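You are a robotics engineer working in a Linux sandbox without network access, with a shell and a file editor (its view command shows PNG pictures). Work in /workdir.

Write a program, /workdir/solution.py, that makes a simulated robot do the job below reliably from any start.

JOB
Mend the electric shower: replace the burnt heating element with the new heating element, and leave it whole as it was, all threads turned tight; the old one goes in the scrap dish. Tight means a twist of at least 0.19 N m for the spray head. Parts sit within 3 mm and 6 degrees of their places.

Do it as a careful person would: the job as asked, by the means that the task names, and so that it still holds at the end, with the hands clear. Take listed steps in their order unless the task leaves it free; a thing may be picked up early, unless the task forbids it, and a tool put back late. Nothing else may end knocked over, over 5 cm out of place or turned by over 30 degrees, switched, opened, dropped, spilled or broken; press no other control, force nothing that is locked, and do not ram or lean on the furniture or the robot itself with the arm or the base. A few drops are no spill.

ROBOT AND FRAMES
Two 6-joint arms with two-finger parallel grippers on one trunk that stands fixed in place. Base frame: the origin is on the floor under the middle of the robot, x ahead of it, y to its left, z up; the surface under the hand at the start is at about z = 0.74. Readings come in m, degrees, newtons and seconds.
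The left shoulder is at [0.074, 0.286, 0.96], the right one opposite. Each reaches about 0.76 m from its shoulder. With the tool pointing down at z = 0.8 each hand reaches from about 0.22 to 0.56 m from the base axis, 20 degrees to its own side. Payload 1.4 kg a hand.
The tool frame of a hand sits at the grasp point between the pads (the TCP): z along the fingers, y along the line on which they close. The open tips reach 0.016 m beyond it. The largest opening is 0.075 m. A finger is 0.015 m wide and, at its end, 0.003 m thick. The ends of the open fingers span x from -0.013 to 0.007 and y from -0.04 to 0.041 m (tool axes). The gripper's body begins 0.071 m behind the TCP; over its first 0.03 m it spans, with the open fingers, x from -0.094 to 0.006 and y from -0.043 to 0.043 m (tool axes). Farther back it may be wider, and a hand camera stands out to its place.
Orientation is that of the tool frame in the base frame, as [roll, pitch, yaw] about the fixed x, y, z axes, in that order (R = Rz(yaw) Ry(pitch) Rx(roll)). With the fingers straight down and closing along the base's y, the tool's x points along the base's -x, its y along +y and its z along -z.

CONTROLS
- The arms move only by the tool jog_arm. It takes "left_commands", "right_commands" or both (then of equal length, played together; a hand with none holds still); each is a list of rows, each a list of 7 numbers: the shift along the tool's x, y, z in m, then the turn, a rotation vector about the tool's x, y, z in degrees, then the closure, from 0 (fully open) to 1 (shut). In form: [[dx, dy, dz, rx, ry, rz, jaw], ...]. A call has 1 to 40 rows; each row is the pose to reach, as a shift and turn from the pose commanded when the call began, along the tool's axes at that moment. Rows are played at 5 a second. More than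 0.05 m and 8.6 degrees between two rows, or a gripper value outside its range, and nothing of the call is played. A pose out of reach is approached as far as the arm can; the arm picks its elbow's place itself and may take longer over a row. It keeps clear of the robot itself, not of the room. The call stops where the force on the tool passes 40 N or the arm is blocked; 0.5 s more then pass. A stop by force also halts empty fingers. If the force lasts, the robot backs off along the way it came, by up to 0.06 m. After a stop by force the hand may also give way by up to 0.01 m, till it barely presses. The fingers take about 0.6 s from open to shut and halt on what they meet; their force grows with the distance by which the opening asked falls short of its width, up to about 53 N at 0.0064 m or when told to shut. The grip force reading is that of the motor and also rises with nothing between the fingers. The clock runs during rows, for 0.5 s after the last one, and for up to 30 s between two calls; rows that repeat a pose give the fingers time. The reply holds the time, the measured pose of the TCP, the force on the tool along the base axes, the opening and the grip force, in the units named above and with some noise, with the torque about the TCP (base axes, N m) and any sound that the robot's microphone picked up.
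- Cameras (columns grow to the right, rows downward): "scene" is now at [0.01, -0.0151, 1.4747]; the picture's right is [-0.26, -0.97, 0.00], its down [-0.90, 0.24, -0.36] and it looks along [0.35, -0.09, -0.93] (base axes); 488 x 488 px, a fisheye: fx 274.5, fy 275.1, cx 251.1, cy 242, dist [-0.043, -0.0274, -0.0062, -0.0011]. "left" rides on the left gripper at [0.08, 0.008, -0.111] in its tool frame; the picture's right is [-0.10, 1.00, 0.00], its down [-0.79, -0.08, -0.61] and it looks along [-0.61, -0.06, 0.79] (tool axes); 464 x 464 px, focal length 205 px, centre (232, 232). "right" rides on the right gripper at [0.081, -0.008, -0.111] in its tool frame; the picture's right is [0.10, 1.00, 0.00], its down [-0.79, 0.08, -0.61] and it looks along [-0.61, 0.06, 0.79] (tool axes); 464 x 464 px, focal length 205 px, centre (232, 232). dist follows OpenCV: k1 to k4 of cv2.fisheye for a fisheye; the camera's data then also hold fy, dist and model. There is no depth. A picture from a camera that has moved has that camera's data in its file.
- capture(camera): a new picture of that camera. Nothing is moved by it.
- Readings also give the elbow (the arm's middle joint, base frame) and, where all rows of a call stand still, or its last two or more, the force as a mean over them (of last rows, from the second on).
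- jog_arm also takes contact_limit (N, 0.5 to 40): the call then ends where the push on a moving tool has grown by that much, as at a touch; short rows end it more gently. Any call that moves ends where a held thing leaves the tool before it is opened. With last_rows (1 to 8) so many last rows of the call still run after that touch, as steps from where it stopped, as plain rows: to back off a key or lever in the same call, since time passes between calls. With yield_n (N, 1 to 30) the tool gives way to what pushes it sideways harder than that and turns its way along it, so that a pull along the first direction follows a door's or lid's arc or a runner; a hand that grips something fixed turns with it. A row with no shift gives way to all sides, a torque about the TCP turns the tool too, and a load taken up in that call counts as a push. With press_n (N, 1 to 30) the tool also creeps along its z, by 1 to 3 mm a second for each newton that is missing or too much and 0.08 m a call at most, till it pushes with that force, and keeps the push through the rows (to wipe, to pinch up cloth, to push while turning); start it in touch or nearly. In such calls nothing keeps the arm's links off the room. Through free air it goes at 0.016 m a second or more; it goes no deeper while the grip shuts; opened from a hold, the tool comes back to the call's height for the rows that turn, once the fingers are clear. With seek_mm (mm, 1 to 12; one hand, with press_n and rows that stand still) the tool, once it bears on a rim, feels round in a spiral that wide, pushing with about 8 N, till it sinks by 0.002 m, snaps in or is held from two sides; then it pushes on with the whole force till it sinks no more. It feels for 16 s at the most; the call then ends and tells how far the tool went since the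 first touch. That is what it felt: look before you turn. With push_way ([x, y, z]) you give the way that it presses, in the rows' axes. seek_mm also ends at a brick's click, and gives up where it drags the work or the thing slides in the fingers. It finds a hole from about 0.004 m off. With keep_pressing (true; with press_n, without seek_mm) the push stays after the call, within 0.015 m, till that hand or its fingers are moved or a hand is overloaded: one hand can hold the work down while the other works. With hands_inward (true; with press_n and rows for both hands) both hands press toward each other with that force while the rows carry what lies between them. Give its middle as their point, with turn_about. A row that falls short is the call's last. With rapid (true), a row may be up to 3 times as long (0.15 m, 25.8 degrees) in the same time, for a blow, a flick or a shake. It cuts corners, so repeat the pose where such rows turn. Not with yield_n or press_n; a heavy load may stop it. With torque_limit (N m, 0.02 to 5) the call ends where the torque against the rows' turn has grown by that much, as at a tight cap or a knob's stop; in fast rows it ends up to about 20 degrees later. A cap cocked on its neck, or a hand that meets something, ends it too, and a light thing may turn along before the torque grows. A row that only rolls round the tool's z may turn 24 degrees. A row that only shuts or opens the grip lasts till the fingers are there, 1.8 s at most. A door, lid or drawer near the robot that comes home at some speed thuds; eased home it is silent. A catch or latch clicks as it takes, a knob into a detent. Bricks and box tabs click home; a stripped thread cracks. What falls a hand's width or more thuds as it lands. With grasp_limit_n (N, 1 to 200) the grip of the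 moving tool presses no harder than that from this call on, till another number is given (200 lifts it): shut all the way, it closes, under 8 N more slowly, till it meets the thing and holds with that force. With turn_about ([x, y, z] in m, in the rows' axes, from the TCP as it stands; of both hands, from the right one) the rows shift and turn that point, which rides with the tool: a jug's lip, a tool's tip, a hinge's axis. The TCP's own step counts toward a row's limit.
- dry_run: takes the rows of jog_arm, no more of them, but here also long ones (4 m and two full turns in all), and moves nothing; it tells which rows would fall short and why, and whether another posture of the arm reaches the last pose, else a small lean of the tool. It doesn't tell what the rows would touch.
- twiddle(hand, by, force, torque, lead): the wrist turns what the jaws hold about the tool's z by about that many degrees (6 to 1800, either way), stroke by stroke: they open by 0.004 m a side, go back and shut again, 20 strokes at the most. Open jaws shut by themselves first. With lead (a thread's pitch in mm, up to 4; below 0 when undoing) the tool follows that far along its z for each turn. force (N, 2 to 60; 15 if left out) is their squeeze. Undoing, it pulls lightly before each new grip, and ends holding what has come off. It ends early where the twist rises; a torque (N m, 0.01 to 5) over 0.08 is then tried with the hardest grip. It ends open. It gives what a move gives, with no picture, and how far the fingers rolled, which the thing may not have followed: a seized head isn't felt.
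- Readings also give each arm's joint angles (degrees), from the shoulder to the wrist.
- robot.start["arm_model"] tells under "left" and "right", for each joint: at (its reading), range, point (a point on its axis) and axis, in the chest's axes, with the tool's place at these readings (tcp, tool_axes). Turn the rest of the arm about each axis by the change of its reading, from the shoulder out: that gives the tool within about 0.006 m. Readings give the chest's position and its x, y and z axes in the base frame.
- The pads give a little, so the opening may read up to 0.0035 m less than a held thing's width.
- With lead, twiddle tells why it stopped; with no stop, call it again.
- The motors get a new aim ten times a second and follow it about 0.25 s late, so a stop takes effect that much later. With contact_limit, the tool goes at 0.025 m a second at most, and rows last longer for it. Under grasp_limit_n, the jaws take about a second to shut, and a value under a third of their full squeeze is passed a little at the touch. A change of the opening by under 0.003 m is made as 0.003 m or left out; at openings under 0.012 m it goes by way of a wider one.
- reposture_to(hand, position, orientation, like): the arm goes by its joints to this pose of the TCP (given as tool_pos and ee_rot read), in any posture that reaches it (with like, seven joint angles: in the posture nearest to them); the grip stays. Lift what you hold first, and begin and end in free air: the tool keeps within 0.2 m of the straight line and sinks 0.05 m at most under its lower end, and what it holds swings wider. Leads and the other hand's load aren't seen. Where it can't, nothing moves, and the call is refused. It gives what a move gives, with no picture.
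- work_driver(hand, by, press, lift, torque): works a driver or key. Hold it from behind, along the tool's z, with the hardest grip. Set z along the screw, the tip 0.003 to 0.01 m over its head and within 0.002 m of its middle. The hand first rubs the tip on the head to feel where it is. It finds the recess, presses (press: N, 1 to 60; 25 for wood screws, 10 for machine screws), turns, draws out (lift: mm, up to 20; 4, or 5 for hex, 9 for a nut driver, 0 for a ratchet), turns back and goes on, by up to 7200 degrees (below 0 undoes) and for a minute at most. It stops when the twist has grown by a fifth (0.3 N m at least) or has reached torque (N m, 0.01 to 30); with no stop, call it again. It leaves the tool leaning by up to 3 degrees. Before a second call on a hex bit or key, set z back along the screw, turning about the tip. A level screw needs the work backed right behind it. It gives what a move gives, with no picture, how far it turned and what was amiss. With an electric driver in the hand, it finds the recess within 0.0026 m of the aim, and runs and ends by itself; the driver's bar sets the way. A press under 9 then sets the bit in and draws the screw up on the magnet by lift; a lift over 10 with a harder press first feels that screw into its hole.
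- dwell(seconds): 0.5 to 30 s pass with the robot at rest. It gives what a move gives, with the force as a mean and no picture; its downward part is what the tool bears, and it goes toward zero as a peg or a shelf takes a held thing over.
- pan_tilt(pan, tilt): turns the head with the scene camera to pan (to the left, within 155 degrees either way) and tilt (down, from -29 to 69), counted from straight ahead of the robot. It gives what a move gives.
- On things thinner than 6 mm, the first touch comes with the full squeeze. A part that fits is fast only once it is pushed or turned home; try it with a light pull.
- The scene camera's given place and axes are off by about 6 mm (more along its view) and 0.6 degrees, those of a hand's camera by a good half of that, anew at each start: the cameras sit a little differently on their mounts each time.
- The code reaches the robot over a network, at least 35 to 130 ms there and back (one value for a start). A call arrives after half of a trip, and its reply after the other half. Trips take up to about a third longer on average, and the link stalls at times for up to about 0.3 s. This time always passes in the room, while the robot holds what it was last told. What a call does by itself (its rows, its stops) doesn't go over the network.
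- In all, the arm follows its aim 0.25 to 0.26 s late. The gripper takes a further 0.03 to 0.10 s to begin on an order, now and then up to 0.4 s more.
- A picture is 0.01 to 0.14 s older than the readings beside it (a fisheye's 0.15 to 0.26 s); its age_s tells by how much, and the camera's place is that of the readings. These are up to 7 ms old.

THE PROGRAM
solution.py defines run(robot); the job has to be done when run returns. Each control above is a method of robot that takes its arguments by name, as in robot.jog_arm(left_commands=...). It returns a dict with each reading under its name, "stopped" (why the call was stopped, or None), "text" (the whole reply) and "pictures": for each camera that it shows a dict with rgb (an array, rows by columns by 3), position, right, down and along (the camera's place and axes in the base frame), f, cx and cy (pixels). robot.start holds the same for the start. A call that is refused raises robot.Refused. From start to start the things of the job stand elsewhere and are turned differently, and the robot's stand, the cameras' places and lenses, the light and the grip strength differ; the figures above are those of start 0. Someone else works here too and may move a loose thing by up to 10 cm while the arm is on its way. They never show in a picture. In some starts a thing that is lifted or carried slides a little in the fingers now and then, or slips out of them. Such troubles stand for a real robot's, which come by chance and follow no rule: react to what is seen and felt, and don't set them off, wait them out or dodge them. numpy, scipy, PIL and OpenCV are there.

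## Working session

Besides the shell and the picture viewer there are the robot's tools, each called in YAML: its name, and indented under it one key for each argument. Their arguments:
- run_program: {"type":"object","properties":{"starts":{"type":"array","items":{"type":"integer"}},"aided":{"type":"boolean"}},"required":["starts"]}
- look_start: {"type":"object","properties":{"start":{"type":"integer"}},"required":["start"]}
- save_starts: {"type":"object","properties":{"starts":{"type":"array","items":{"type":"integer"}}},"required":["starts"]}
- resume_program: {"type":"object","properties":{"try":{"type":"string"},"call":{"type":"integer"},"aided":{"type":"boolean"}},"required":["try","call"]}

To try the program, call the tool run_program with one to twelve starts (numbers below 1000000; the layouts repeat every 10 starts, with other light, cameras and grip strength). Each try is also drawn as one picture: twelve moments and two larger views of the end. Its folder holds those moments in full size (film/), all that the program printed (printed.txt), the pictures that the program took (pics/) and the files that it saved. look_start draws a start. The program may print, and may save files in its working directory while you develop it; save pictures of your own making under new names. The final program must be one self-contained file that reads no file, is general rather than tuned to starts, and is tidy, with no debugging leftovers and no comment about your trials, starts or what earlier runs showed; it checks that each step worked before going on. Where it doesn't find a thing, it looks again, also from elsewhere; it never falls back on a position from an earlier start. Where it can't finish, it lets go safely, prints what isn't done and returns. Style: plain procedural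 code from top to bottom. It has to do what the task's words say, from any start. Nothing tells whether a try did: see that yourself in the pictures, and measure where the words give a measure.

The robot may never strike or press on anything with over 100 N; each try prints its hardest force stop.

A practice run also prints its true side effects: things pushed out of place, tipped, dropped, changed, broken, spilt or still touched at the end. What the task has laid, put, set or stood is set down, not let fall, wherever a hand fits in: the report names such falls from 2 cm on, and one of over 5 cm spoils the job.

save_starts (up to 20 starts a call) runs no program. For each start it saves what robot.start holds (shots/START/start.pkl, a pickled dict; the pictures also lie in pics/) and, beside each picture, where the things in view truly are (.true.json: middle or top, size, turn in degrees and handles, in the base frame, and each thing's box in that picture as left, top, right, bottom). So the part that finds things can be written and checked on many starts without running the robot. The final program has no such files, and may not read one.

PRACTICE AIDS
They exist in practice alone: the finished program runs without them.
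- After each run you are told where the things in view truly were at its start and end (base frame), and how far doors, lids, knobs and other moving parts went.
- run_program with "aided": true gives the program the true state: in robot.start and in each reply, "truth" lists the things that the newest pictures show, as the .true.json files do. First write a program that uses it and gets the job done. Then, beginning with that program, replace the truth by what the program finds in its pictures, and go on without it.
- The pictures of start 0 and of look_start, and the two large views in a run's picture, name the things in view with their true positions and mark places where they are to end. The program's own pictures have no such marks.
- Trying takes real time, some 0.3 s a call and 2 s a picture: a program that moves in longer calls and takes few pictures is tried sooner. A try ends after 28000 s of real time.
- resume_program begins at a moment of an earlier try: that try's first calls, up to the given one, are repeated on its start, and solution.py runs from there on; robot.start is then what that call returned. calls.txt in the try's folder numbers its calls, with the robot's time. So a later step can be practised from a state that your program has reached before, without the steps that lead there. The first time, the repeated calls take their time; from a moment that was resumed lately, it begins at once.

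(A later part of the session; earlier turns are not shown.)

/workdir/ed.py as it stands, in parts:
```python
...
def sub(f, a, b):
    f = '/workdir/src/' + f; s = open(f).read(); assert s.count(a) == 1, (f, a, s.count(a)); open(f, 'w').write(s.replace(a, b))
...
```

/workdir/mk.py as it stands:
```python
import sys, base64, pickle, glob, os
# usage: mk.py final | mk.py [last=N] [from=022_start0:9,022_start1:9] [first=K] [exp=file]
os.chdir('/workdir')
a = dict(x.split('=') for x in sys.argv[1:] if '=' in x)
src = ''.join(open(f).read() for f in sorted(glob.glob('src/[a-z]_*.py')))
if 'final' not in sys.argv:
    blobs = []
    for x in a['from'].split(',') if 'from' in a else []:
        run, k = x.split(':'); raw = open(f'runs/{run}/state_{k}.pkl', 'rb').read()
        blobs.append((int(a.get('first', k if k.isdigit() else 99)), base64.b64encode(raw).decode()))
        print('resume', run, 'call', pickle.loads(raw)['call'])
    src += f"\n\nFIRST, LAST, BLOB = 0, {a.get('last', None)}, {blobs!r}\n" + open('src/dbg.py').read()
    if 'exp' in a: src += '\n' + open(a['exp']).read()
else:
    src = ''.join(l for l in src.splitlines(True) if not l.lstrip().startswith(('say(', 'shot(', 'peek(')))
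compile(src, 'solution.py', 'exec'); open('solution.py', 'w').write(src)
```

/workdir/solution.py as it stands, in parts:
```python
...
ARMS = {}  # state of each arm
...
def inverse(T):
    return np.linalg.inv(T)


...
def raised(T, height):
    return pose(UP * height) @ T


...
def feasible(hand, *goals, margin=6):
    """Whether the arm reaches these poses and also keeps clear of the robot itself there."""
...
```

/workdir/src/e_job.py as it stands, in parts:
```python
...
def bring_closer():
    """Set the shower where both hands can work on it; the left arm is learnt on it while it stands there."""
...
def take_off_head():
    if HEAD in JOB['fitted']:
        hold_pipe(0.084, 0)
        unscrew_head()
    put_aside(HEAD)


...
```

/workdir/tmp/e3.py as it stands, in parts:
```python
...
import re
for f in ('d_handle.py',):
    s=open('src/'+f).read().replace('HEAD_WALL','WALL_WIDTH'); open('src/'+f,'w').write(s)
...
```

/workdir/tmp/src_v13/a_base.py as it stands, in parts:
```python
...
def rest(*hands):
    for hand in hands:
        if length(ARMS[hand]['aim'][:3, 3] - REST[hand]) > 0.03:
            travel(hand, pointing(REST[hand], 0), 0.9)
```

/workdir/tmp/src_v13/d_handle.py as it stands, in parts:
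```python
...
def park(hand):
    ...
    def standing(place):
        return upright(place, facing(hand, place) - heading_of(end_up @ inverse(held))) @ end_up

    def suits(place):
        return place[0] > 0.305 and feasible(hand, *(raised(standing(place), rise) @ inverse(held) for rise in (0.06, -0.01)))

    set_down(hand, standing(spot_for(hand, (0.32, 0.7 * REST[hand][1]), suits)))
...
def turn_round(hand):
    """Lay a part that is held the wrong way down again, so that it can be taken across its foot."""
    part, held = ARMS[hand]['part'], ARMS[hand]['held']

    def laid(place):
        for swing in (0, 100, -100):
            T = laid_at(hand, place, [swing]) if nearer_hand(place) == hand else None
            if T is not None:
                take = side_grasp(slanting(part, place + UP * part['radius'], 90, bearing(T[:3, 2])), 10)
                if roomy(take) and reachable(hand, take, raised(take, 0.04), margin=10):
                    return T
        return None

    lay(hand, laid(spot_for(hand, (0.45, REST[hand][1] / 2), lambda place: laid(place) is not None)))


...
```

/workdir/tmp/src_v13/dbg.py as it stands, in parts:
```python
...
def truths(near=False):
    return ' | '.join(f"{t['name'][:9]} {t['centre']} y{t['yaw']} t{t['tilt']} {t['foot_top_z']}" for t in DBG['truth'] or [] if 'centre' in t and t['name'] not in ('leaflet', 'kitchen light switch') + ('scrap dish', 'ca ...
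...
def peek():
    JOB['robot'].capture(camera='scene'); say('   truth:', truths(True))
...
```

```bash
cd /workdir && sed -n 1149p solution.py && python3 - <<'E'
from ed import *
sub('d_handle.py', """        return place[0] > 0.305 and feasible(hand, *(raised(standing(place), rise) @ inverse(held) for rise in (0.06, -0.01)))
""", """        goal = standing(place) @ inverse(held)
        return place[0] > 0.305 and feasible(hand, raised(goal, 0.06), raised(goal, -0.01))
""")
sub('d_handle.py', '''across its foot."""
    part, held = ARMS[hand]['part'], ARMS[hand]['held']

    def laid''', '''across its foot."""
    part = ARMS[hand]['part']

    def laid''')
E
python3 mk.py final; cat src/c_find.py | sed -n '1,71p;115,300p'
```

```text
        return place[0] > 0.305 and feasible(hand, *(raised(standing(place), rise) @ inverse(held) for rise in (0.06, -0.01)))


# ---------------------------------------------------------------- finding things

FOUND = 0.45                             # share of an outline that has to be found in the picture
SURE = 0.60                              # the same for a search to end at once
STILL_THERE = 0.40                       # the same for a thing that is where it was expected
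ANYWHERE = (30, 30, 20, 5, 5, 10)        # doubts about a pose, in mm and degrees
ON_TABLE = (20, 20, 5, 1, 1, 10)
SHOWER_DOUBT = (15, 15, 4, 3, 3, 8)
ASKEW = (15, 15, 6, 12, 12, 10)
IN_FINGERS = (3, 3, 2, 3, 3, 0.1)


def red_area(cam):
    colours = cv2.GaussianBlur(cam['colours'], (0, 0), 1.5)
    return cv2.morphologyEx(((colours[..., 2] < -0.17) & (colours[..., 1] > 0.15)).astype(np.uint8),
                            cv2.MORPH_OPEN, np.ones((11, 11))) > 0


def spots_like(cam, part, z, count=3):
    """Places in the overview that have the part's colour and size, the likeliest first."""
    alike = np.exp(-(((cam['colours'] - part['colour']) / (0.5, 0.1 + 0.5 * abs(part['colour'][1]), 0.2)) ** 2).sum(axis=2))
    alike *= cv2.dilate(red_area(cam).astype(np.uint8), np.ones((9, 9))) == 0
    blur = 0.6 * part['radius'] * cam['f'] / (cam['at'][2, 3] - z)
    score = (cv2.GaussianBlur(alike, (0, 0), blur) - cv2.GaussianBlur(alike, (0, 0), 2.5 * blur)) * cam['table']
    peaks = np.argwhere((score == cv2.dilate(score, np.ones((25, 25)))) & (score > 0.04))
    peaks = peaks[np.argsort(-score[tuple(peaks.T)])[:count]]
    return [at_height(cam, PIXELS[v, u], z) for v, u in peaks]


def survey(*hands):
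    """Move hands out of the way and note from above what stands on the table."""
    rest(*hands)
    cam = overview()
    warm = cv2.morphologyEx((cam['colours'][..., 1] > 0.13).astype(np.uint8), cv2.MORPH_OPEN, np.ones((2, 2))) > 0
    JOB['clutter'] = at_height(cam, PIXELS[warm & cam['table']], TABLE_Z + 0.01)[:, :2]
    see_dish(cam)
    return cam


def look_across(hand):
    """Picture of the whole table from a hand's camera, for what is not to be seen from above."""
    x, y, z = REST[hand]
    travel(hand, within_reach(hand, pointing((x + 0.12, 0.2 * y, z), 0)), z)
    cam = with_colours(look(hand))
    rest(hand)
    return cam


def spot_shower(cam):
    """Pose of the shower in a picture of the table, or None: first its round body, then the way its pipe points."""
    shape, eye = [solid for solid in shower_shape() if solid is not PIPE], cam['at'][:3, 3]
    spots = [(spot, 8) for spot in spots_like(cam, HEAD, TABLE_Z + 0.07) if HEAD in JOB['fitted']]
    spots += [(JOB['shower'][:3, 3], 30)] if 'shower' in JOB else []
    fits = [search(cam, shape, [upright(np.r_[spot[:2], TABLE_Z])], (20, 20, 3, 0.3, 0.3, 0.1), window=window)
            for spot, window in spots]
    T, share = best_of((None, 0), *fits)
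    if share < 0.27:
        return None

    def whiteness(yaw, sides):
        points = apply(upright(T[:3, 3], yaw), [(x, y, 0.03) for x in (0.07, 0.085, 0.1, 0.11) for y in sides])
        hidden = np.isfinite(cast(placed(shape, T), eye, unit(points - eye))[0])
        unlike = np.abs(sample(cam['colours'], project(cam, points))[:, 1] - WHITE[1])
        return np.where(hidden, 0.08, np.clip(0.25 - unlike, 0, 0.2)).mean()

    way = max(range(0, 360, 3), key=lambda yaw: 2 * whiteness(yaw, (-0.01, 0, 0.01)) - whiteness(yaw, (-0.028, 0.028)))
    return upright(T[:3, 3], way)




def free_spot(near, radius, suits, avoid=()):
    """The place closest to a wanted one that has room around it and suits the arms."""
    grid = np.array([(x, y) for x in np.arange(-0.3, 0.3, 0.01) for y in np.arange(-0.3, 0.3, 0.01)]) + near[:2]
    grid = grid[(grid[:, 0] > 0.17 + radius) & (grid[:, 0] < 0.62) & (np.abs(grid[:, 1]) < 0.46)]
    room = np.full(len(grid), 1.0)
    for centre, size in [(point, 0) for point in JOB['clutter'][::3]] + list(avoid):
        room = np.minimum(room, np.linalg.norm(grid - centre[:2], axis=1) - size)
    cost = np.linalg.norm(grid - near[:2], axis=1) + 20 * np.maximum(0, radius - room)
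    for spot in grid[np.argsort(cost)[:600]]:
        if suits(np.r_[spot, TABLE_Z]):
            return np.r_[spot, TABLE_Z]
    raise RuntimeError('there is no free place within reach')


def looks_like(cam, part, T, behind):
    """Whether the picture has the part's colours, lit or in any shade, where the part would show."""
    eye, spread = cam['at'][:3, 3], np.linspace(-0.7, 0.7, 5) * part['radius']
    points = apply(T, [(x, y, z) for x in spread for y in spread for z in np.linspace(0.3, 0.9, 4) * part['height']])
    depth, shaded = cast(placed(part['shape'], T), eye, unit(points - eye))
    shown = depth < cast(behind, eye, unit(points - eye))[0]
    seen = sample(cam['colours'], project(cam, points))
    alike = np.any([((colour - seen < (np.inf, hue, 0.2)) & (seen - colour < (0.45, hue, 0.2))).all(axis=1)
                    for colour, hue in ((shaded, 0.3), (part['colour'], 0.5))], axis=0)
    return (alike & shown).sum() > 0.4 * shown.sum() and shown.mean() > (0.7 if part is HEAD else 0.5)


def ends_mixed_up(cam, T):
    """Whether the chamber is truly the other way round than in this pose: its open end has a dark middle."""
    eye, ring = apply(inverse(T), cam['at'][:3, 3]), np.array([turn('z', yaw)[:3, 0] for yaw in range(0, 360, 15)])
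    end = UP * CHAMBER['height'] * (eye[2] > CHAMBER['height'] / 2)
    middle, rim = (np.median(sample(cam['image'][..., 2], project(cam, apply(T, end + radius * ring))))
                   for radius in (0.008, 0.0222))
    say('   ends', middle, rim, unit(eye - end)[2])
    return unit(eye - end)[2] * (1 if end[2] else -1) > 0.3 and (rim > 1.45 * middle) == (end[2] > 0)


def middle_of(part, T):
    return apply(T, UP * part['height'] / 2)


def on_shower(part, T):
    return length(middle_of(part, T)[:2] - JOB['shower'][:2, 3]) < 0.06 and middle_of(part, T)[2] > TABLE_Z + 0.03


def can_roll(part):
    return part['radius'] < part['height'] / 2


def lowest(part, T):
    """Height of the lowest point of a part in a pose."""
    return T[2, 3] + min(0, T[2, 2] * part['height']) - part['radius'] * np.hypot(T[0, 2], T[1, 2])


def through_floor(part, T):
    """Whether a small part in this pose would stick through the floor of the shower."""
    inside = length(middle_of(part, T)[:2] - JOB['shower'][:2, 3]) < 0.055
    return can_roll(part) and inside and lowest(part, T) < JOB['shower'][2, 3] + 0.02


def see_loose(cam, part, guesses, window=12):
    """Pose of a loose part near one of the guesses and the share of its outline that shows, or None and zero.

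    Further searches, also nearer and farther, start from the best result so far.
    An element in the shower needs none, as the shower tells how far away it is.
    """
    def plausible(T):
        near = length(middle_of(part, T) - middle_of(part, guesses[0])) < 0.08
        return near and not through_floor(part, T) and looks_like(cam, part, T, behind)

    def improved(found, others, scales):
        return best_of(found, search(cam, part['shape'], [found[0]] + others, doubt, behind, 8, scales, plausible))

    propped = on_shower(part, guesses[0]) or (part is HEAD and tilt(guesses[-1]) > 5)
    doubt, behind = (ASKEW, placed(shower_shape(), JOB['shower'])) if propped else (ON_TABLE, [])
    cam = dict(with_colours(cam), any_light=propped and part is HEAD)
    if propped and part in (BURNT, NEW):
        T, share = search(cam, part['shape'], guesses, (8, 8, 1, 1, 1, 10), behind, 8, plausible=plausible)
    else:
        found = search(cam, part['shape'], guesses, doubt, behind, window, plausible=plausible)
        shift = (middle_of(part, found[0]) - middle_of(part, guesses[0])) * (1, 1, 0)
        found = improved(found, [pose(shift) @ T for T in guesses], (1.0, 0.92, 1.08))
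        T, share = improved(found, [], (0.94, 1.06))
    return (T, share) if share > (SURE if part is BURNT and not propped else FOUND) else (None, 0)


def slanting(part, middle, slant, yaw):
    return pose(middle) @ turn('yz', (slant, yaw)) @ pose(-UP * part['height'] / 2)


def flipped(part):
    return pose(UP * part['height']) @ turn('y', 180)


def ways_to_rest(part, place):
    """Poses in which a part may stand or lie with its middle over a place."""
    place = np.r_[place[:2], TABLE_Z]
    lying = [slanting(part, place + UP * height, slant, yaw)
             for slant, height in part['lies'] for yaw in range(0, 360, 20 if slant < 180 else 360)]
    return [upright(place + UP * (0.007 if part is NEW else 0))] + lying


def ways_to_lean(part):
    """Poses in which a part that has fallen onto the shower may have come to rest there."""
    middle = apply(JOB['shower'], UP * (part['seat'] + part['height'] / 2))
    leaning = [slanting(part, apply(upright(middle, yaw), (out / 1000, 0, -down / 1000)), slant, yaw)
               for slant, out, down in part['leans'] for yaw in range(0, 360, 30)]
    return [slanting(part, middle + UP * part['entry'], 0, 0)] + leaning


def nearer_hand(place):
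    return 'left' if place[1] > 0.03 else 'right'


def look_down_at(hand, spot, height=0.135):
    """Bring a hand's camera over a place on the table and take a picture."""
    rest(OTHER[hand])
    jaws(hand, OPEN)
    stands = [within_reach(hand, pointing(np.r_[spot[:2], TABLE_Z + height], facing(hand, spot) + swing, lean))
              for swing, lean in ((0, 15), (0, -10), (40, 15), (-40, 15), (75, 15), (-75, 15))]
    travel(hand, next((T for T in stands if feasible(hand, raised(T, 0.03), T, margin=3)), stands[0]), HIGH)
    return look(hand)


def see_near(cam, part, spot):
    """Pose of a part that stands or lies near a place, or None; it is sought where the picture has its colour."""
    alike = [place for place in spots_like(with_colours(cam), part, TABLE_Z + 0.025) if length((place - spot)[:2]) < 0.1]
    by_shower, found = length(spot[:2] - JOB['shower'][:2, 3]) < 0.11, (None, 0)
    for guesses in [ways_to_rest(part, place) for place in alike[:2] + [spot]] + [ways_to_lean(part)] * by_shower:
        if found[1] < SURE or part is HEAD:
            found = best_of(found, see_loose(cam, part, guesses, window=22))
    T = found[0]
    return T @ flipped(part) if part is CHAMBER and T is not None and tilt(T) < 40 and ends_mixed_up(cam, T) else T


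def look_on_shower(part, hand):
    """Pose of a part that has fallen onto the shower, or None. The spray head may hide all of the shower."""
    cam = look_down_at(hand, JOB['shower'][:3, 3], 0.16)
    if part is not HEAD:
        T, share = search(cam, shower_shape(), [JOB['shower']], SHOWER_DOUBT, window=14)
        JOB.update(shower=T if share > FOUND else JOB['shower'], lost=share < 0.25)
        require(not JOB['lost'], 'the shower is not where it was')
    return see_loose(cam, part, ways_to_lean(part), window=22)[0]


def locate(part):
    """Pose of a loose part: each place that has its colour from above is looked at from close by."""
    spots = spots_like(survey('left', 'right'), part, TABLE_Z + 0.025, count=8)
    others = [(JOB['shower'], 0.06)] + [(T, 0.03) for T in JOB['places'].values()]
    spots = [spot for spot in spots if spot[0] < 0.68 and all(length(spot[:2] - T[:2, 3]) > size for T, size in others)]
    last = JOB['last seen'].get(part['name'])
    fell_there = last is not None and length(last[:2] - JOB['shower'][:2, 3]) < 0.06
    if last is not None:
        far = [spot for spot in spots if length(spot[:2] - last[:2]) > 0.25]
        near = [spot for spot in spots if length(spot[:2] - last[:2]) <= 0.25]
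        spots = near[:2] + [last] * (not fell_there) + far[:2] + near[2:]
    looks = [lambda spot=spot: see_near(look_down_at(nearer_hand(spot), spot), part, spot) for spot in spots[:5]]
    looks.insert(0 if fell_there else len(looks), partial(look_on_shower, part, 'right'))
    for look_there in looks + [partial(look_on_shower, part, 'left')]:
        T = look_there()
        if T is not None:
            return T
    raise RuntimeError(f'the {part["name"]} is not to be found')


def see_dish(cam):
    """Note the middle of the dish, where both its foot and its rim look red; tells whether all of it was seen."""
    grid = np.stack(np.meshgrid(np.arange(0.15, 0.75, 0.003), np.arange(-0.5, 0.55, 0.003), [TABLE_Z]), axis=-1)[:, :, 0]
    red = np.pad(red_area(cam)[1:-1, 1:-1], 1).astype(np.uint8)
    inside = sample(red, project(cam, grid + UP * 0.003)) & sample(red, project(cam, grid + UP * 0.022))
    count, labels, sizes, _ = cv2.connectedComponentsWithStats(inside)
    if count < 2 or sizes[1:, cv2.CC_STAT_AREA].max() < 400:
        return False
    middle, sides, _ = cv2.minAreaRect(grid[labels == 1 + sizes[1:, cv2.CC_STAT_AREA].argmax()][:, :2].astype(np.float32))
    JOB['dish'] = np.r_[middle, TABLE_Z + 0.004]
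    say('   dish', JOB['dish'] * 1000, np.array(sides) * 1000)
    return min(sides) > 0.075 and max(sides) > 0.105
```

```bash
cd /workdir && python3 mk.py final && cp solution.py tmp/final_v13.py && rm -rf tmp/src_v13 && cp -r src tmp/src_v13 && md5sum solution.py && rm -rf runs/083_* runs/08[6-9]_* runs/090_*
```

```text
b22131d6a6917fe89e6c82e8acde41d7  solution.py
```

run_program:
  starts: [110,111,112,113,114,115,116,117,118,119]

```text
start 110: the program ran to its end; ended at 538 s after 381 calls; force stops 0; side effects: none; picture: runs/091_start110/film.png
truly, at the start (base frame, m): electric shower middle [0.537, -0.132, 0.77], turned -80.0 degrees; new heating element middle [0.512, -0.335, 0.771], turned -67.0 degrees; spray head middle [0.54, -0.15, 0.822], turned -80.0 degrees; scrap dish top [0.483, 0.173, 0.744], turned -76.0 degrees; card holder middle [0.512, -0.335, 0.747], turned -67.0 degrees; scrap dish middle [0.483, 0.173, 0.752], turned -76.0 degrees
truly, at the end (base frame, m): electric shower middle [0.531, -0.133, 0.77], turned -80.0 degrees; spray head middle [0.534, -0.151, 0.822], turned -6.0 degrees; burnt heating element middle [0.48, 0.186, 0.757], turned -77.0 degrees; scrap dish top [0.483, 0.173, 0.744], turned -76.0 degrees; card holder middle [0.511, -0.335, 0.747], turned -67.0 degrees; scrap dish middle [0.483, 0.173, 0.752], turned -76.0 degrees
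truly, parts that move: kitchen light switch slides from 0 (shut) to 4 (open) mm: -0 at the start, -0 to -0 on the way, -0 at the end
The shower is mended.

start 111: the program ran to its end; ended at 665 s after 463 calls; force stops 0; side effects: none; picture: runs/091_start111/film.png
truly, at the start (base frame, m): electric shower middle [0.499, -0.131, 0.77], turned -97.0 degrees; new heating element middle [0.526, -0.285, 0.752], turned -91.0 degrees; spray head middle [0.497, -0.148, 0.822], turned -97.0 degrees; scrap dish top [0.508, 0.172, 0.744], turned -88.0 degrees; card holder middle [0.457, -0.311, 0.747], turned -88.0 degrees; scrap dish middle [0.508, 0.172, 0.752], turned -88.0 degrees
truly, at the end (base frame, m): electric shower middle [0.497, -0.132, 0.77], turned -97.0 degrees; spray head middle [0.495, -0.15, 0.822], turned 4.0 degrees; burnt heating element middle [0.502, 0.178, 0.757], turned -73.0 degrees; scrap dish top [0.508, 0.172, 0.744], turned -88.0 degrees; card holder middle [0.457, -0.311, 0.747], turned -88.0 degrees; scrap dish middle [0.508, 0.172, 0.752], turned -88.0 degrees
Trouble in the step "bring the shower closer": a move was stopped: stopped in row 8 (right hand): the held thing left the tool; the commanded pose is now the measured one
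Trouble in the step "put on the spray head": a move was stopped: stopped in row 3 (right hand): the held thing left the tool; the commanded pose is now the measured one
The shower is mended.

start 112: the program ran to its end; ended at 585 s after 400 calls; force stops 0; side effects: none; picture: runs/091_start112/film.png
truly, at the start (base frame, m): electric shower middle [0.514, -0.123, 0.77], turned -72.0 degrees; new heating element middle [0.494, -0.371, 0.771], turned -103.0 degrees; spray head middle [0.52, -0.14, 0.822], turned -72.0 degrees; scrap dish top [0.525, 0.112, 0.744], turned -111.0 degrees; card holder middle [0.494, -0.371, 0.747], turned -103.0 degrees; scrap dish middle [0.525, 0.112, 0.752], turned -111.0 degrees
truly, at the end (base frame, m): electric shower middle [0.507, -0.126, 0.77], turned -72.0 degrees; spray head middle [0.513, -0.143, 0.822], turned 1.0 degrees; burnt heating element middle [0.526, 0.121, 0.757], turned -94.0 degrees; scrap dish top [0.525, 0.112, 0.744], turned -111.0 degrees; card holder middle [0.493, -0.371, 0.747], turned -103.0 degrees; scrap dish middle [0.525, 0.112, 0.752], turned -111.0 degrees
truly, parts that move: kitchen light switch slides from 0 (shut) to 4 (open) mm: -0 at the start, -0 to -0 on the way, -0 at the end
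The shower is mended.

start 113: the program ran to its end; ended at 561 s after 384 calls; force stops 0; side effects: none; picture: runs/091_start113/film.png
truly, at the start (base frame, m): electric shower middle [0.504, -0.083, 0.77], turned -94.0 degrees; new heating element middle [0.464, -0.263, 0.771], turned -89.0 degrees; spray head middle [0.503, -0.101, 0.822], turned -94.0 degrees; scrap dish top [0.486, 0.239, 0.744], turned -64.0 degrees; card holder middle [0.464, -0.263, 0.747], turned -89.0 degrees; scrap dish middle [0.486, 0.239, 0.752], turned -64.0 degrees
truly, at the end (base frame, m): electric shower middle [0.497, -0.085, 0.77], turned -94.0 degrees; spray head middle [0.496, -0.103, 0.822], turned -19.0 degrees; burnt heating element middle [0.482, 0.233, 0.757], turned -39.0 degrees; scrap dish top [0.486, 0.239, 0.744], turned -64.0 degrees; card holder middle [0.461, -0.264, 0.747], turned -89.0 degrees; scrap dish middle [0.486, 0.239, 0.752], turned -64.0 degrees
truly, parts that move: kitchen light switch slides from 0 (shut) to 4 (open) mm: -0 at the start, -0 to -0 on the way, -0 at the end
The shower is mended.

start 114: the program ran to its end; ended at 586 s after 414 calls; force stops 0; side effects: none; picture: runs/091_start114/film.png
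truly, at the start (base frame, m): electric shower middle [0.518, -0.066, 0.77], turned -108.0 degrees; new heating element middle [0.417, -0.336, 0.752], turned 77.0 degrees; spray head middle [0.513, -0.083, 0.822], turned -108.0 degrees; scrap dish top [0.476, 0.182, 0.744], turned -101.0 degrees; card holder middle [0.51, -0.271, 0.747], turned -104.0 degrees; scrap dish middle [0.476, 0.182, 0.752], turned -101.0 degrees
truly, at the end (base frame, m): electric shower middle [0.511, -0.067, 0.77], turned -108.0 degrees; spray head middle [0.505, -0.084, 0.822], turned -33.0 degrees; burnt heating element middle [0.479, 0.186, 0.757], turned -70.0 degrees; scrap dish top [0.476, 0.182, 0.744], turned -101.0 degrees; scrap dish middle [0.476, 0.182, 0.752], turned -101.0 degrees; card holder middle [0.51, -0.271, 0.747], turned -104.0 degrees
truly, parts that move: kitchen light switch slides from 0 (shut) to 4 (open) mm: -0 at the start, -0 to -0 on the way, -0 at the end
The shower is mended.

start 115: the program ran to its end; ended at 617 s after 439 calls; force stops 0; side effects: none; picture: runs/091_start115/film.png
truly, at the start (base frame, m): electric shower middle [0.493, -0.101, 0.77], turned -110.0 degrees; new heating element middle [0.497, -0.357, 0.771], turned -100.0 degrees; spray head middle [0.487, -0.117, 0.822], turned -110.0 degrees; scrap dish top [0.505, 0.119, 0.744], turned -93.0 degrees; card holder middle [0.497, -0.357, 0.747], turned -100.0 degrees; scrap dish middle [0.505, 0.119, 0.752], turned -93.0 degrees
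truly, at the end (base frame, m): electric shower middle [0.488, -0.103, 0.77], turned -110.0 degrees; spray head middle [0.482, -0.12, 0.822], turned -35.0 degrees; burnt heating element middle [0.511, 0.124, 0.757], turned 1.0 degrees; scrap dish top [0.505, 0.119, 0.744], turned -93.0 degrees; card holder middle [0.493, -0.357, 0.747], turned -99.0 degrees; scrap dish middle [0.505, 0.119, 0.752], turned -93.0 degrees
truly, parts that move: kitchen light switch slides from 0 (shut) to 4 (open) mm: -0 at the start, -0 to -0 on the way, -0 at the end
Trouble in the step "take off the baffle plate": the baffle plate has slipped out of the fingers
The shower is mended.

start 116: the program ran to its end; ended at 708 s after 501 calls; force stops 0; side effects: none; picture: runs/091_start116/film.png
truly, at the start (base frame, m): electric shower middle [0.502, 0.048, 0.77], turned -88.0 degrees; new heating element middle [0.549, -0.175, 0.752], turned 57.0 degrees; spray head middle [0.502, 0.03, 0.822], turned -88.0 degrees; scrap dish top [0.475, 0.285, 0.744], turned -84.0 degrees; card holder middle [0.443, -0.194, 0.747], turned -93.0 degrees; scrap dish middle [0.475, 0.285, 0.752], turned -84.0 degrees
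truly, at the end (base frame, m): electric shower middle [0.498, 0.05, 0.77], turned -88.0 degrees; spray head middle [0.499, 0.032, 0.822], turned -12.0 degrees; burnt heating element middle [0.472, 0.285, 0.757], turned 88.0 degrees; scrap dish top [0.475, 0.285, 0.744], turned -84.0 degrees; scrap dish middle [0.475, 0.285, 0.752], turned -84.0 degrees; card holder middle [0.443, -0.194, 0.747], turned -93.0 degrees
truly, parts that move: kitchen light switch slides from 0 (shut) to 4 (open) mm: -0 at the start, -0 to -0 on the way, -0 at the end
Trouble in the step "lay the burnt element in the dish": a move was stopped: stopped in row 3 (left hand): the held thing left the tool; the commanded pose is now the measured one
The shower is mended.

start 117: the program ran to its end; ended at 572 s after 390 calls; force stops 0; side effects: none; picture: runs/091_start117/film.png
truly, at the start (base frame, m): electric shower middle [0.508, -0.085, 0.77], turned -103.0 degrees; new heating element middle [0.488, -0.265, 0.771], turned -115.0 degrees; spray head middle [0.505, -0.102, 0.822], turned -103.0 degrees; scrap dish top [0.482, 0.206, 0.744], turned -78.0 degrees; card holder middle [0.488, -0.265, 0.747], turned -115.0 degrees; scrap dish middle [0.482, 0.206, 0.752], turned -78.0 degrees
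truly, at the end (base frame, m): electric shower middle [0.499, -0.085, 0.77], turned -102.0 degrees; spray head middle [0.495, -0.102, 0.822], turned -30.0 degrees; burnt heating element middle [0.486, 0.217, 0.757], turned -57.0 degrees; scrap dish top [0.482, 0.206, 0.744], turned -78.0 degrees; card holder middle [0.486, -0.265, 0.747], turned -115.0 degrees; scrap dish middle [0.482, 0.206, 0.752], turned -78.0 degrees
truly, parts that move: kitchen light switch slides from 0 (shut) to 4 (open) mm: -0 at the start, -0 to -0 on the way, -0 at the end
The shower is mended.

start 118: the program ran to its end; ended at 581 s after 413 calls; force stops 0; side effects: none; picture: runs/091_start118/film.png
truly, at the start (base frame, m): electric shower middle [0.503, -0.029, 0.77], turned -105.0 degrees; new heating element middle [0.361, -0.157, 0.752], turned -30.0 degrees; spray head middle [0.498, -0.047, 0.822], turned -105.0 degrees; scrap dish top [0.479, 0.195, 0.744], turned -90.0 degrees; scrap dish middle [0.479, 0.195, 0.752], turned -90.0 degrees; card holder middle [0.501, -0.256, 0.747], turned -87.0 degrees
truly, at the end (base frame, m): electric shower middle [0.493, -0.031, 0.77], turned -104.0 degrees; spray head middle [0.488, -0.049, 0.822], turned -34.0 degrees; burnt heating element middle [0.482, 0.207, 0.757], turned -73.0 degrees; scrap dish top [0.479, 0.195, 0.744], turned -90.0 degrees; card holder middle [0.501, -0.256, 0.747], turned -87.0 degrees; scrap dish middle [0.479, 0.195, 0.752], turned -90.0 degrees
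truly, parts that move: kitchen light switch slides from 0 (shut) to 4 (open) mm: -0 at the start, -0 to -0 on the way, -0 at the end
The shower is mended.

start 119: the program ran to its end; ended at 579 s after 409 calls; force stops 0; side effects: none; picture: runs/091_start119/film.png
truly, at the start (base frame, m): electric shower middle [0.513, -0.078, 0.77], turned -102.0 degrees; new heating element middle [0.473, -0.317, 0.771], turned -67.0 degrees; spray head middle [0.509, -0.095, 0.822], turned -102.0 degrees; scrap dish top [0.505, 0.179, 0.744], turned -69.0 degrees; card holder middle [0.473, -0.317, 0.747], turned -67.0 degrees; scrap dish middle [0.505, 0.179, 0.752], turned -69.0 degrees
truly, at the end (base frame, m): electric shower middle [0.512, -0.08, 0.77], turned -100.0 degrees; spray head middle [0.509, -0.098, 0.822], turned -25.0 degrees; burnt heating element middle [0.513, 0.193, 0.757], turned -81.0 degrees; scrap dish top [0.505, 0.179, 0.744], turned -69.0 degrees; card holder middle [0.47, -0.317, 0.747], turned -67.0 degrees; scrap dish middle [0.505, 0.179, 0.752], turned -69.0 degrees
truly, parts that move: kitchen light switch slides from 0 (shut) to 4 (open) mm: -0 at the start, -0 to -0 on the way, -0 at the end
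The shower is mended.
```

```bash
cd /workdir && ls runs/091_start111 runs/091_start111/film; ls runs/091_start111/pics | wc -l; ls runs/091_start111/pics | tail -30 | tr '\n' ' '; tail -5 runs/091_start111/calls.txt | cut -c1-300
```

```text
runs/091_start111:
calls.txt
film
film.png
pics
printed.txt
solution.py

runs/091_start111/film:
00_0s.png
01_36s.png
02_59s.png
03_95s.png
04_140s.png
05_178s.png
06_249s.png
07_301s.png
08_402s.png
09_530s.png
10_591s.png
11_665s.png
154
372_right.json 372_right.png 376_right.json 376_right.png 394_scene.json 394_scene.png 398_right.json 398_right.png 402_right.json 402_right.png 410_right.json 410_right.png 415_left.json 415_left.png 417_left.json 417_left.png 423_left.json 423_left.png 426_right.json 426_right.png 429_left.json 429_left.png 439_right.json 439_right.png 497_scene.json 497_scene.png 500_right.json 500_right.png 508_right.json 508_right.png 459 659.6 s jog_arm
460 660.6 s jog_arm
461 661.7 s jog_arm
462 661.8 s capture
463 665.3 s jog_arm
```

View /workdir/runs/091_start111/film.png

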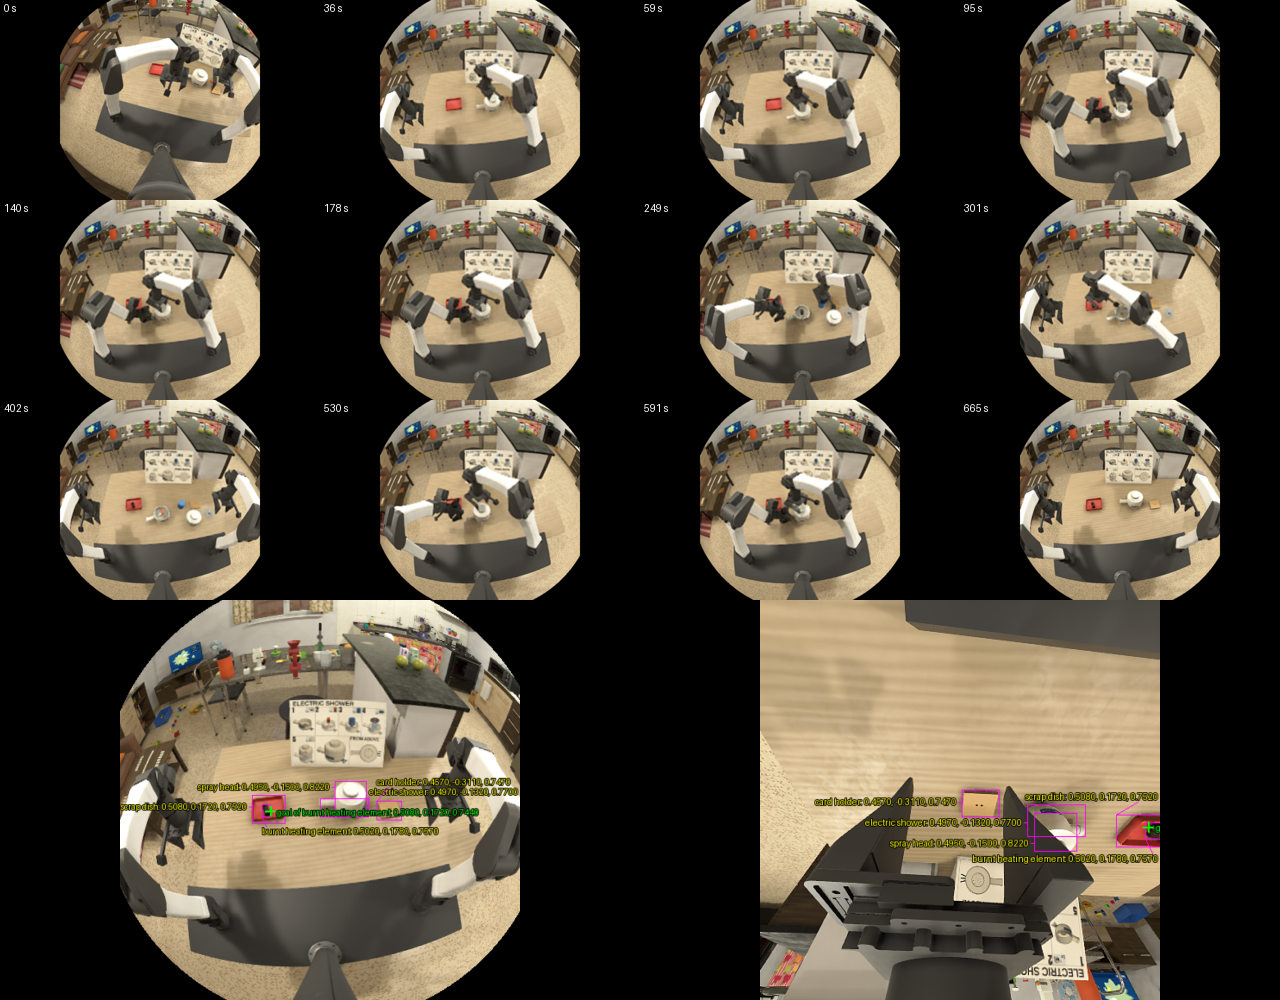

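```bash
cd /workdir && cat > chk.py <<'E'
import sys,glob,cv2,json,numpy as np
tiles=[]
for d in sorted(glob.glob(f'runs/{sys.argv[1]}_*')):
    L=sorted(glob.glob(d+'/pics/*_left.png')); R=sorted(glob.glob(d+'/pics/*_right.png'))
    row=[]
    for f in (L[-4],):
        im=cv2.imread(f)[::-1,::-1]; im=cv2.resize(im[90:330,112:352],(300,300),interpolation=cv2.INTER_CUBIC)
        cv2.putText(im,d[-3:]+' '+f.split('/')[-1],(2,14),0,0.5,(0,255,255),1); tiles.append(im)
while len(tiles)%5: tiles.append(tiles[0]*0)
cv2.imwrite('tmp/m.png',np.vstack([np.hstack(tiles[i:i+5]) for i in range(0,len(tiles),5)]))
E
python3 chk.py 091
```

```text
(no output)
```

View /workdir/tmp/m.png

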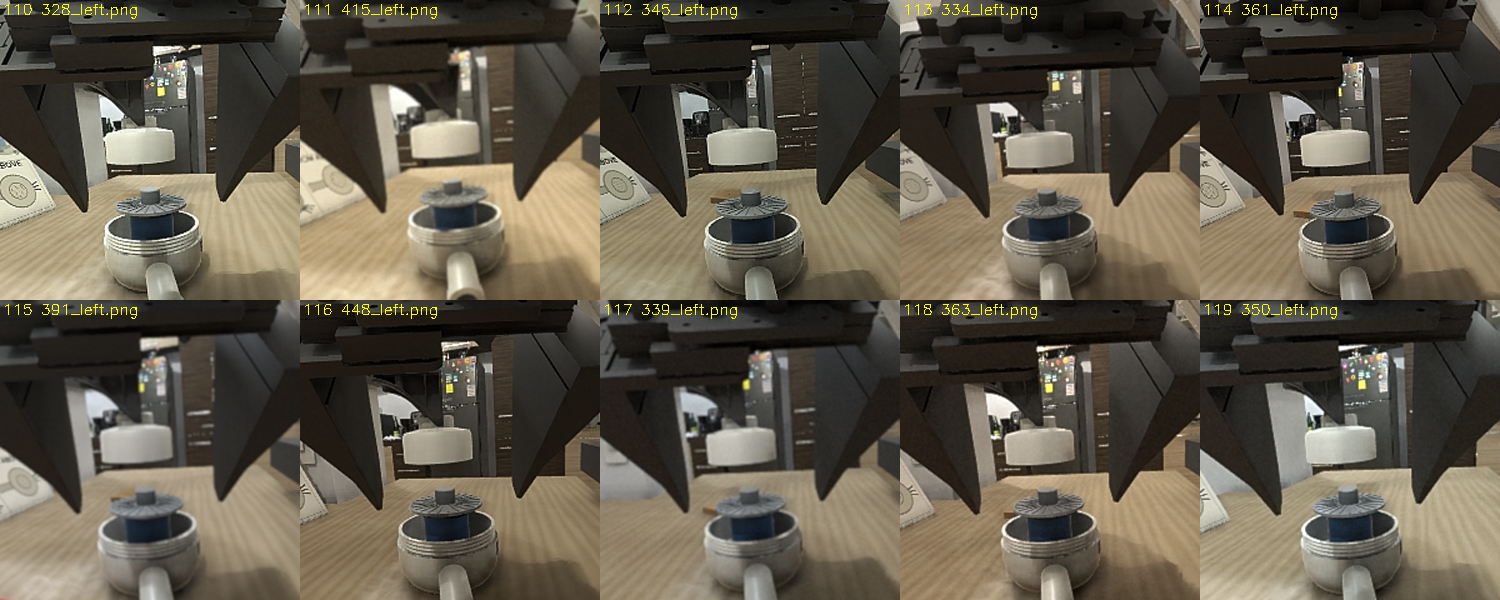

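```bash
cd /workdir && cat > tmp/x13.py <<'E'
def experiment():
    bring_closer(); take_off_head(); rest('left', 'right'); peek(); print(truths(True))
E
python3 mk.py from=085_start254:end,085_start256:end,085_start218:end exp=tmp/x13.py
```

```text
resume 085_start254 call 436
resume 085_start256 call 501
resume 085_start218 call 468
```

resume_program:
  try: "085_start254"
  call: 436
  aided: true

```text
start 254: the program ran to its end; ended at 803 s after 82 calls; force stops 0; side effects: wj shower is still touched; picture: runs/092_start254/film.png
truly, at the start (base frame, m): electric shower middle [0.518, -0.066, 0.77], turned -108.0 degrees; new heating element middle [0.417, -0.336, 0.752], turned 77.0 degrees; spray head middle [0.513, -0.083, 0.822], turned -108.0 degrees; scrap dish top [0.476, 0.182, 0.744], turned -101.0 degrees; scrap dish middle [0.476, 0.182, 0.752], turned -101.0 degrees; card holder middle [0.51, -0.271, 0.747], turned -104.0 degrees
truly, at the end (base frame, m): electric shower middle [0.29, 0.332, 0.913], turned -1.0 degrees; baffle plate middle [0.347, 0.332, 0.934], turned 2.0 degrees; heating chamber middle [0.319, 0.332, 0.914], turned 0.0 degrees; spray head middle [0.33, -0.263, 0.776], turned 72.0 degrees; burnt heating element middle [0.464, 0.185, 0.757], turned -72.0 degrees; scrap dish top [0.475, 0.182, 0.744], turned -101.0 degrees; scrap dish middle [0.475, 0.182, 0.752], turned -101.0 degrees; card holder middle [0.51, -0.271, 0.747], turned -104.0 degrees
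truly, parts that move: kitchen light switch slides from 0 (shut) to 4 (open) mm: -0 at the start, -0 to -0 on the way, -0 at the end
The shower is mended.
electric  [0.29, 0.332, 0.913] y-1.0 t51 [0.818, 1.008] | baffle pl [0.347, 0.332, 0.934] y2.0 t51 [0.895, 0.974] | heating c [0.319, 0.332, 0.914] y0.0 t51 [0.877, 0.951] | spray hea [0.33, -0.263, 0.776] y72.0 t0 [0.74, 0.812] | burnt hea [0.464, 0.185, 0.757] y-72.0 t90 [0.742, 0.771]
```

resume_program:
  try: "085_start256"
  call: 501
  aided: true

```text
start 256: the program ran to its end; ended at 833 s after 86 calls; force stops 0; side effects: wj shower is still touched; picture: runs/093_start256/film.png
truly, at the start (base frame, m): electric shower middle [0.502, 0.048, 0.77], turned -88.0 degrees; new heating element middle [0.549, -0.175, 0.752], turned 57.0 degrees; spray head middle [0.502, 0.03, 0.822], turned -88.0 degrees; scrap dish top [0.475, 0.285, 0.744], turned -84.0 degrees; scrap dish middle [0.475, 0.285, 0.752], turned -84.0 degrees; card holder middle [0.443, -0.194, 0.747], turned -93.0 degrees
truly, at the end (base frame, m): electric shower middle [0.296, 0.331, 0.913], turned -2.0 degrees; baffle plate middle [0.352, 0.33, 0.935], turned 26.0 degrees; heating chamber middle [0.325, 0.33, 0.914], turned 7.0 degrees; spray head middle [0.3, -0.267, 0.776], turned 61.0 degrees; burnt heating element middle [0.471, 0.285, 0.757], turned 87.0 degrees; scrap dish top [0.475, 0.285, 0.744], turned -84.0 degrees; scrap dish middle [0.475, 0.285, 0.752], turned -84.0 degrees; card holder middle [0.443, -0.194, 0.747], turned -93.0 degrees
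truly, parts that move: kitchen light switch slides from 0 (shut) to 4 (open) mm: -0 at the start, -0 to -0 on the way, -0 at the end
The shower is mended.
electric  [0.296, 0.331, 0.913] y-2.0 t50 [0.818, 1.007] | baffle pl [0.352, 0.33, 0.935] y26.0 t50 [0.889, 0.982] | heating c [0.325, 0.33, 0.914] y7.0 t50 [0.875, 0.953] | spray hea [0.3, -0.267, 0.776] y61.0 t0 [0.74, 0.812] | burnt hea [0.471, 0.285, 0.757] y87.0 t90 [0.739, 0.774]
```

resume_program:
  try: "085_start218"
  call: 468
  aided: true

```text
start 218: the program ran to its end; ended at 819 s after 85 calls; force stops 0; side effects: wj shower is still touched; picture: runs/094_start218/film.png
truly, at the start (base frame, m): electric shower middle [0.503, -0.029, 0.77], turned -105.0 degrees; new heating element middle [0.361, -0.157, 0.752], turned -30.0 degrees; spray head middle [0.498, -0.047, 0.822], turned -105.0 degrees; scrap dish top [0.479, 0.195, 0.744], turned -90.0 degrees; scrap dish middle [0.479, 0.195, 0.752], turned -90.0 degrees; card holder middle [0.501, -0.256, 0.747], turned -87.0 degrees
truly, at the end (base frame, m): electric shower middle [0.285, 0.346, 0.916], turned 2.0 degrees; baffle plate middle [0.341, 0.35, 0.939], turned 60.0 degrees; heating chamber middle [0.314, 0.348, 0.918], turned 2.0 degrees; spray head middle [0.341, -0.255, 0.776], turned 55.0 degrees; burnt heating element middle [0.485, 0.203, 0.757], turned -69.0 degrees; scrap dish top [0.479, 0.195, 0.744], turned -90.0 degrees; card holder middle [0.501, -0.256, 0.747], turned -87.0 degrees; scrap dish middle [0.479, 0.195, 0.752], turned -90.0 degrees
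truly, parts that move: kitchen light switch slides from 0 (shut) to 4 (open) mm: -0 at the start, -0 to -0 on the way, -0 at the end
The shower is mended.
electric  [0.285, 0.346, 0.916] y2.0 t50 [0.822, 1.01] | baffle pl [0.341, 0.35, 0.939] y60.0 t50 [0.888, 0.99] | heating c [0.314, 0.348, 0.918] y2.0 t50 [0.88, 0.955] | spray hea [0.341, -0.255, 0.776] y55.0 t0 [0.74, 0.812] | burnt hea [0.485, 0.203, 0.757] y-69.0 t90 [0.743, 0.77]
```

```bash
cd /workdir && python3 mk.py final && md5sum solution.py tmp/final_v13.py runs/091_start110/solution.py
```

```text
b22131d6a6917fe89e6c82e8acde41d7  solution.py
b22131d6a6917fe89e6c82e8acde41d7  tmp/final_v13.py
b22131d6a6917fe89e6c82e8acde41d7  runs/091_start110/solution.py
```

```bash
cd /workdir && md5sum solution.py tmp/final_v13.py runs/091_start110/solution.py && rm -rf runs/09[2-4]_* runs/084_* && grep -c "" solution.py
```

```text
b22131d6a6917fe89e6c82e8acde41d7  solution.py
b22131d6a6917fe89e6c82e8acde41d7  tmp/final_v13.py
b22131d6a6917fe89e6c82e8acde41d7  runs/091_start110/solution.py
1846
```

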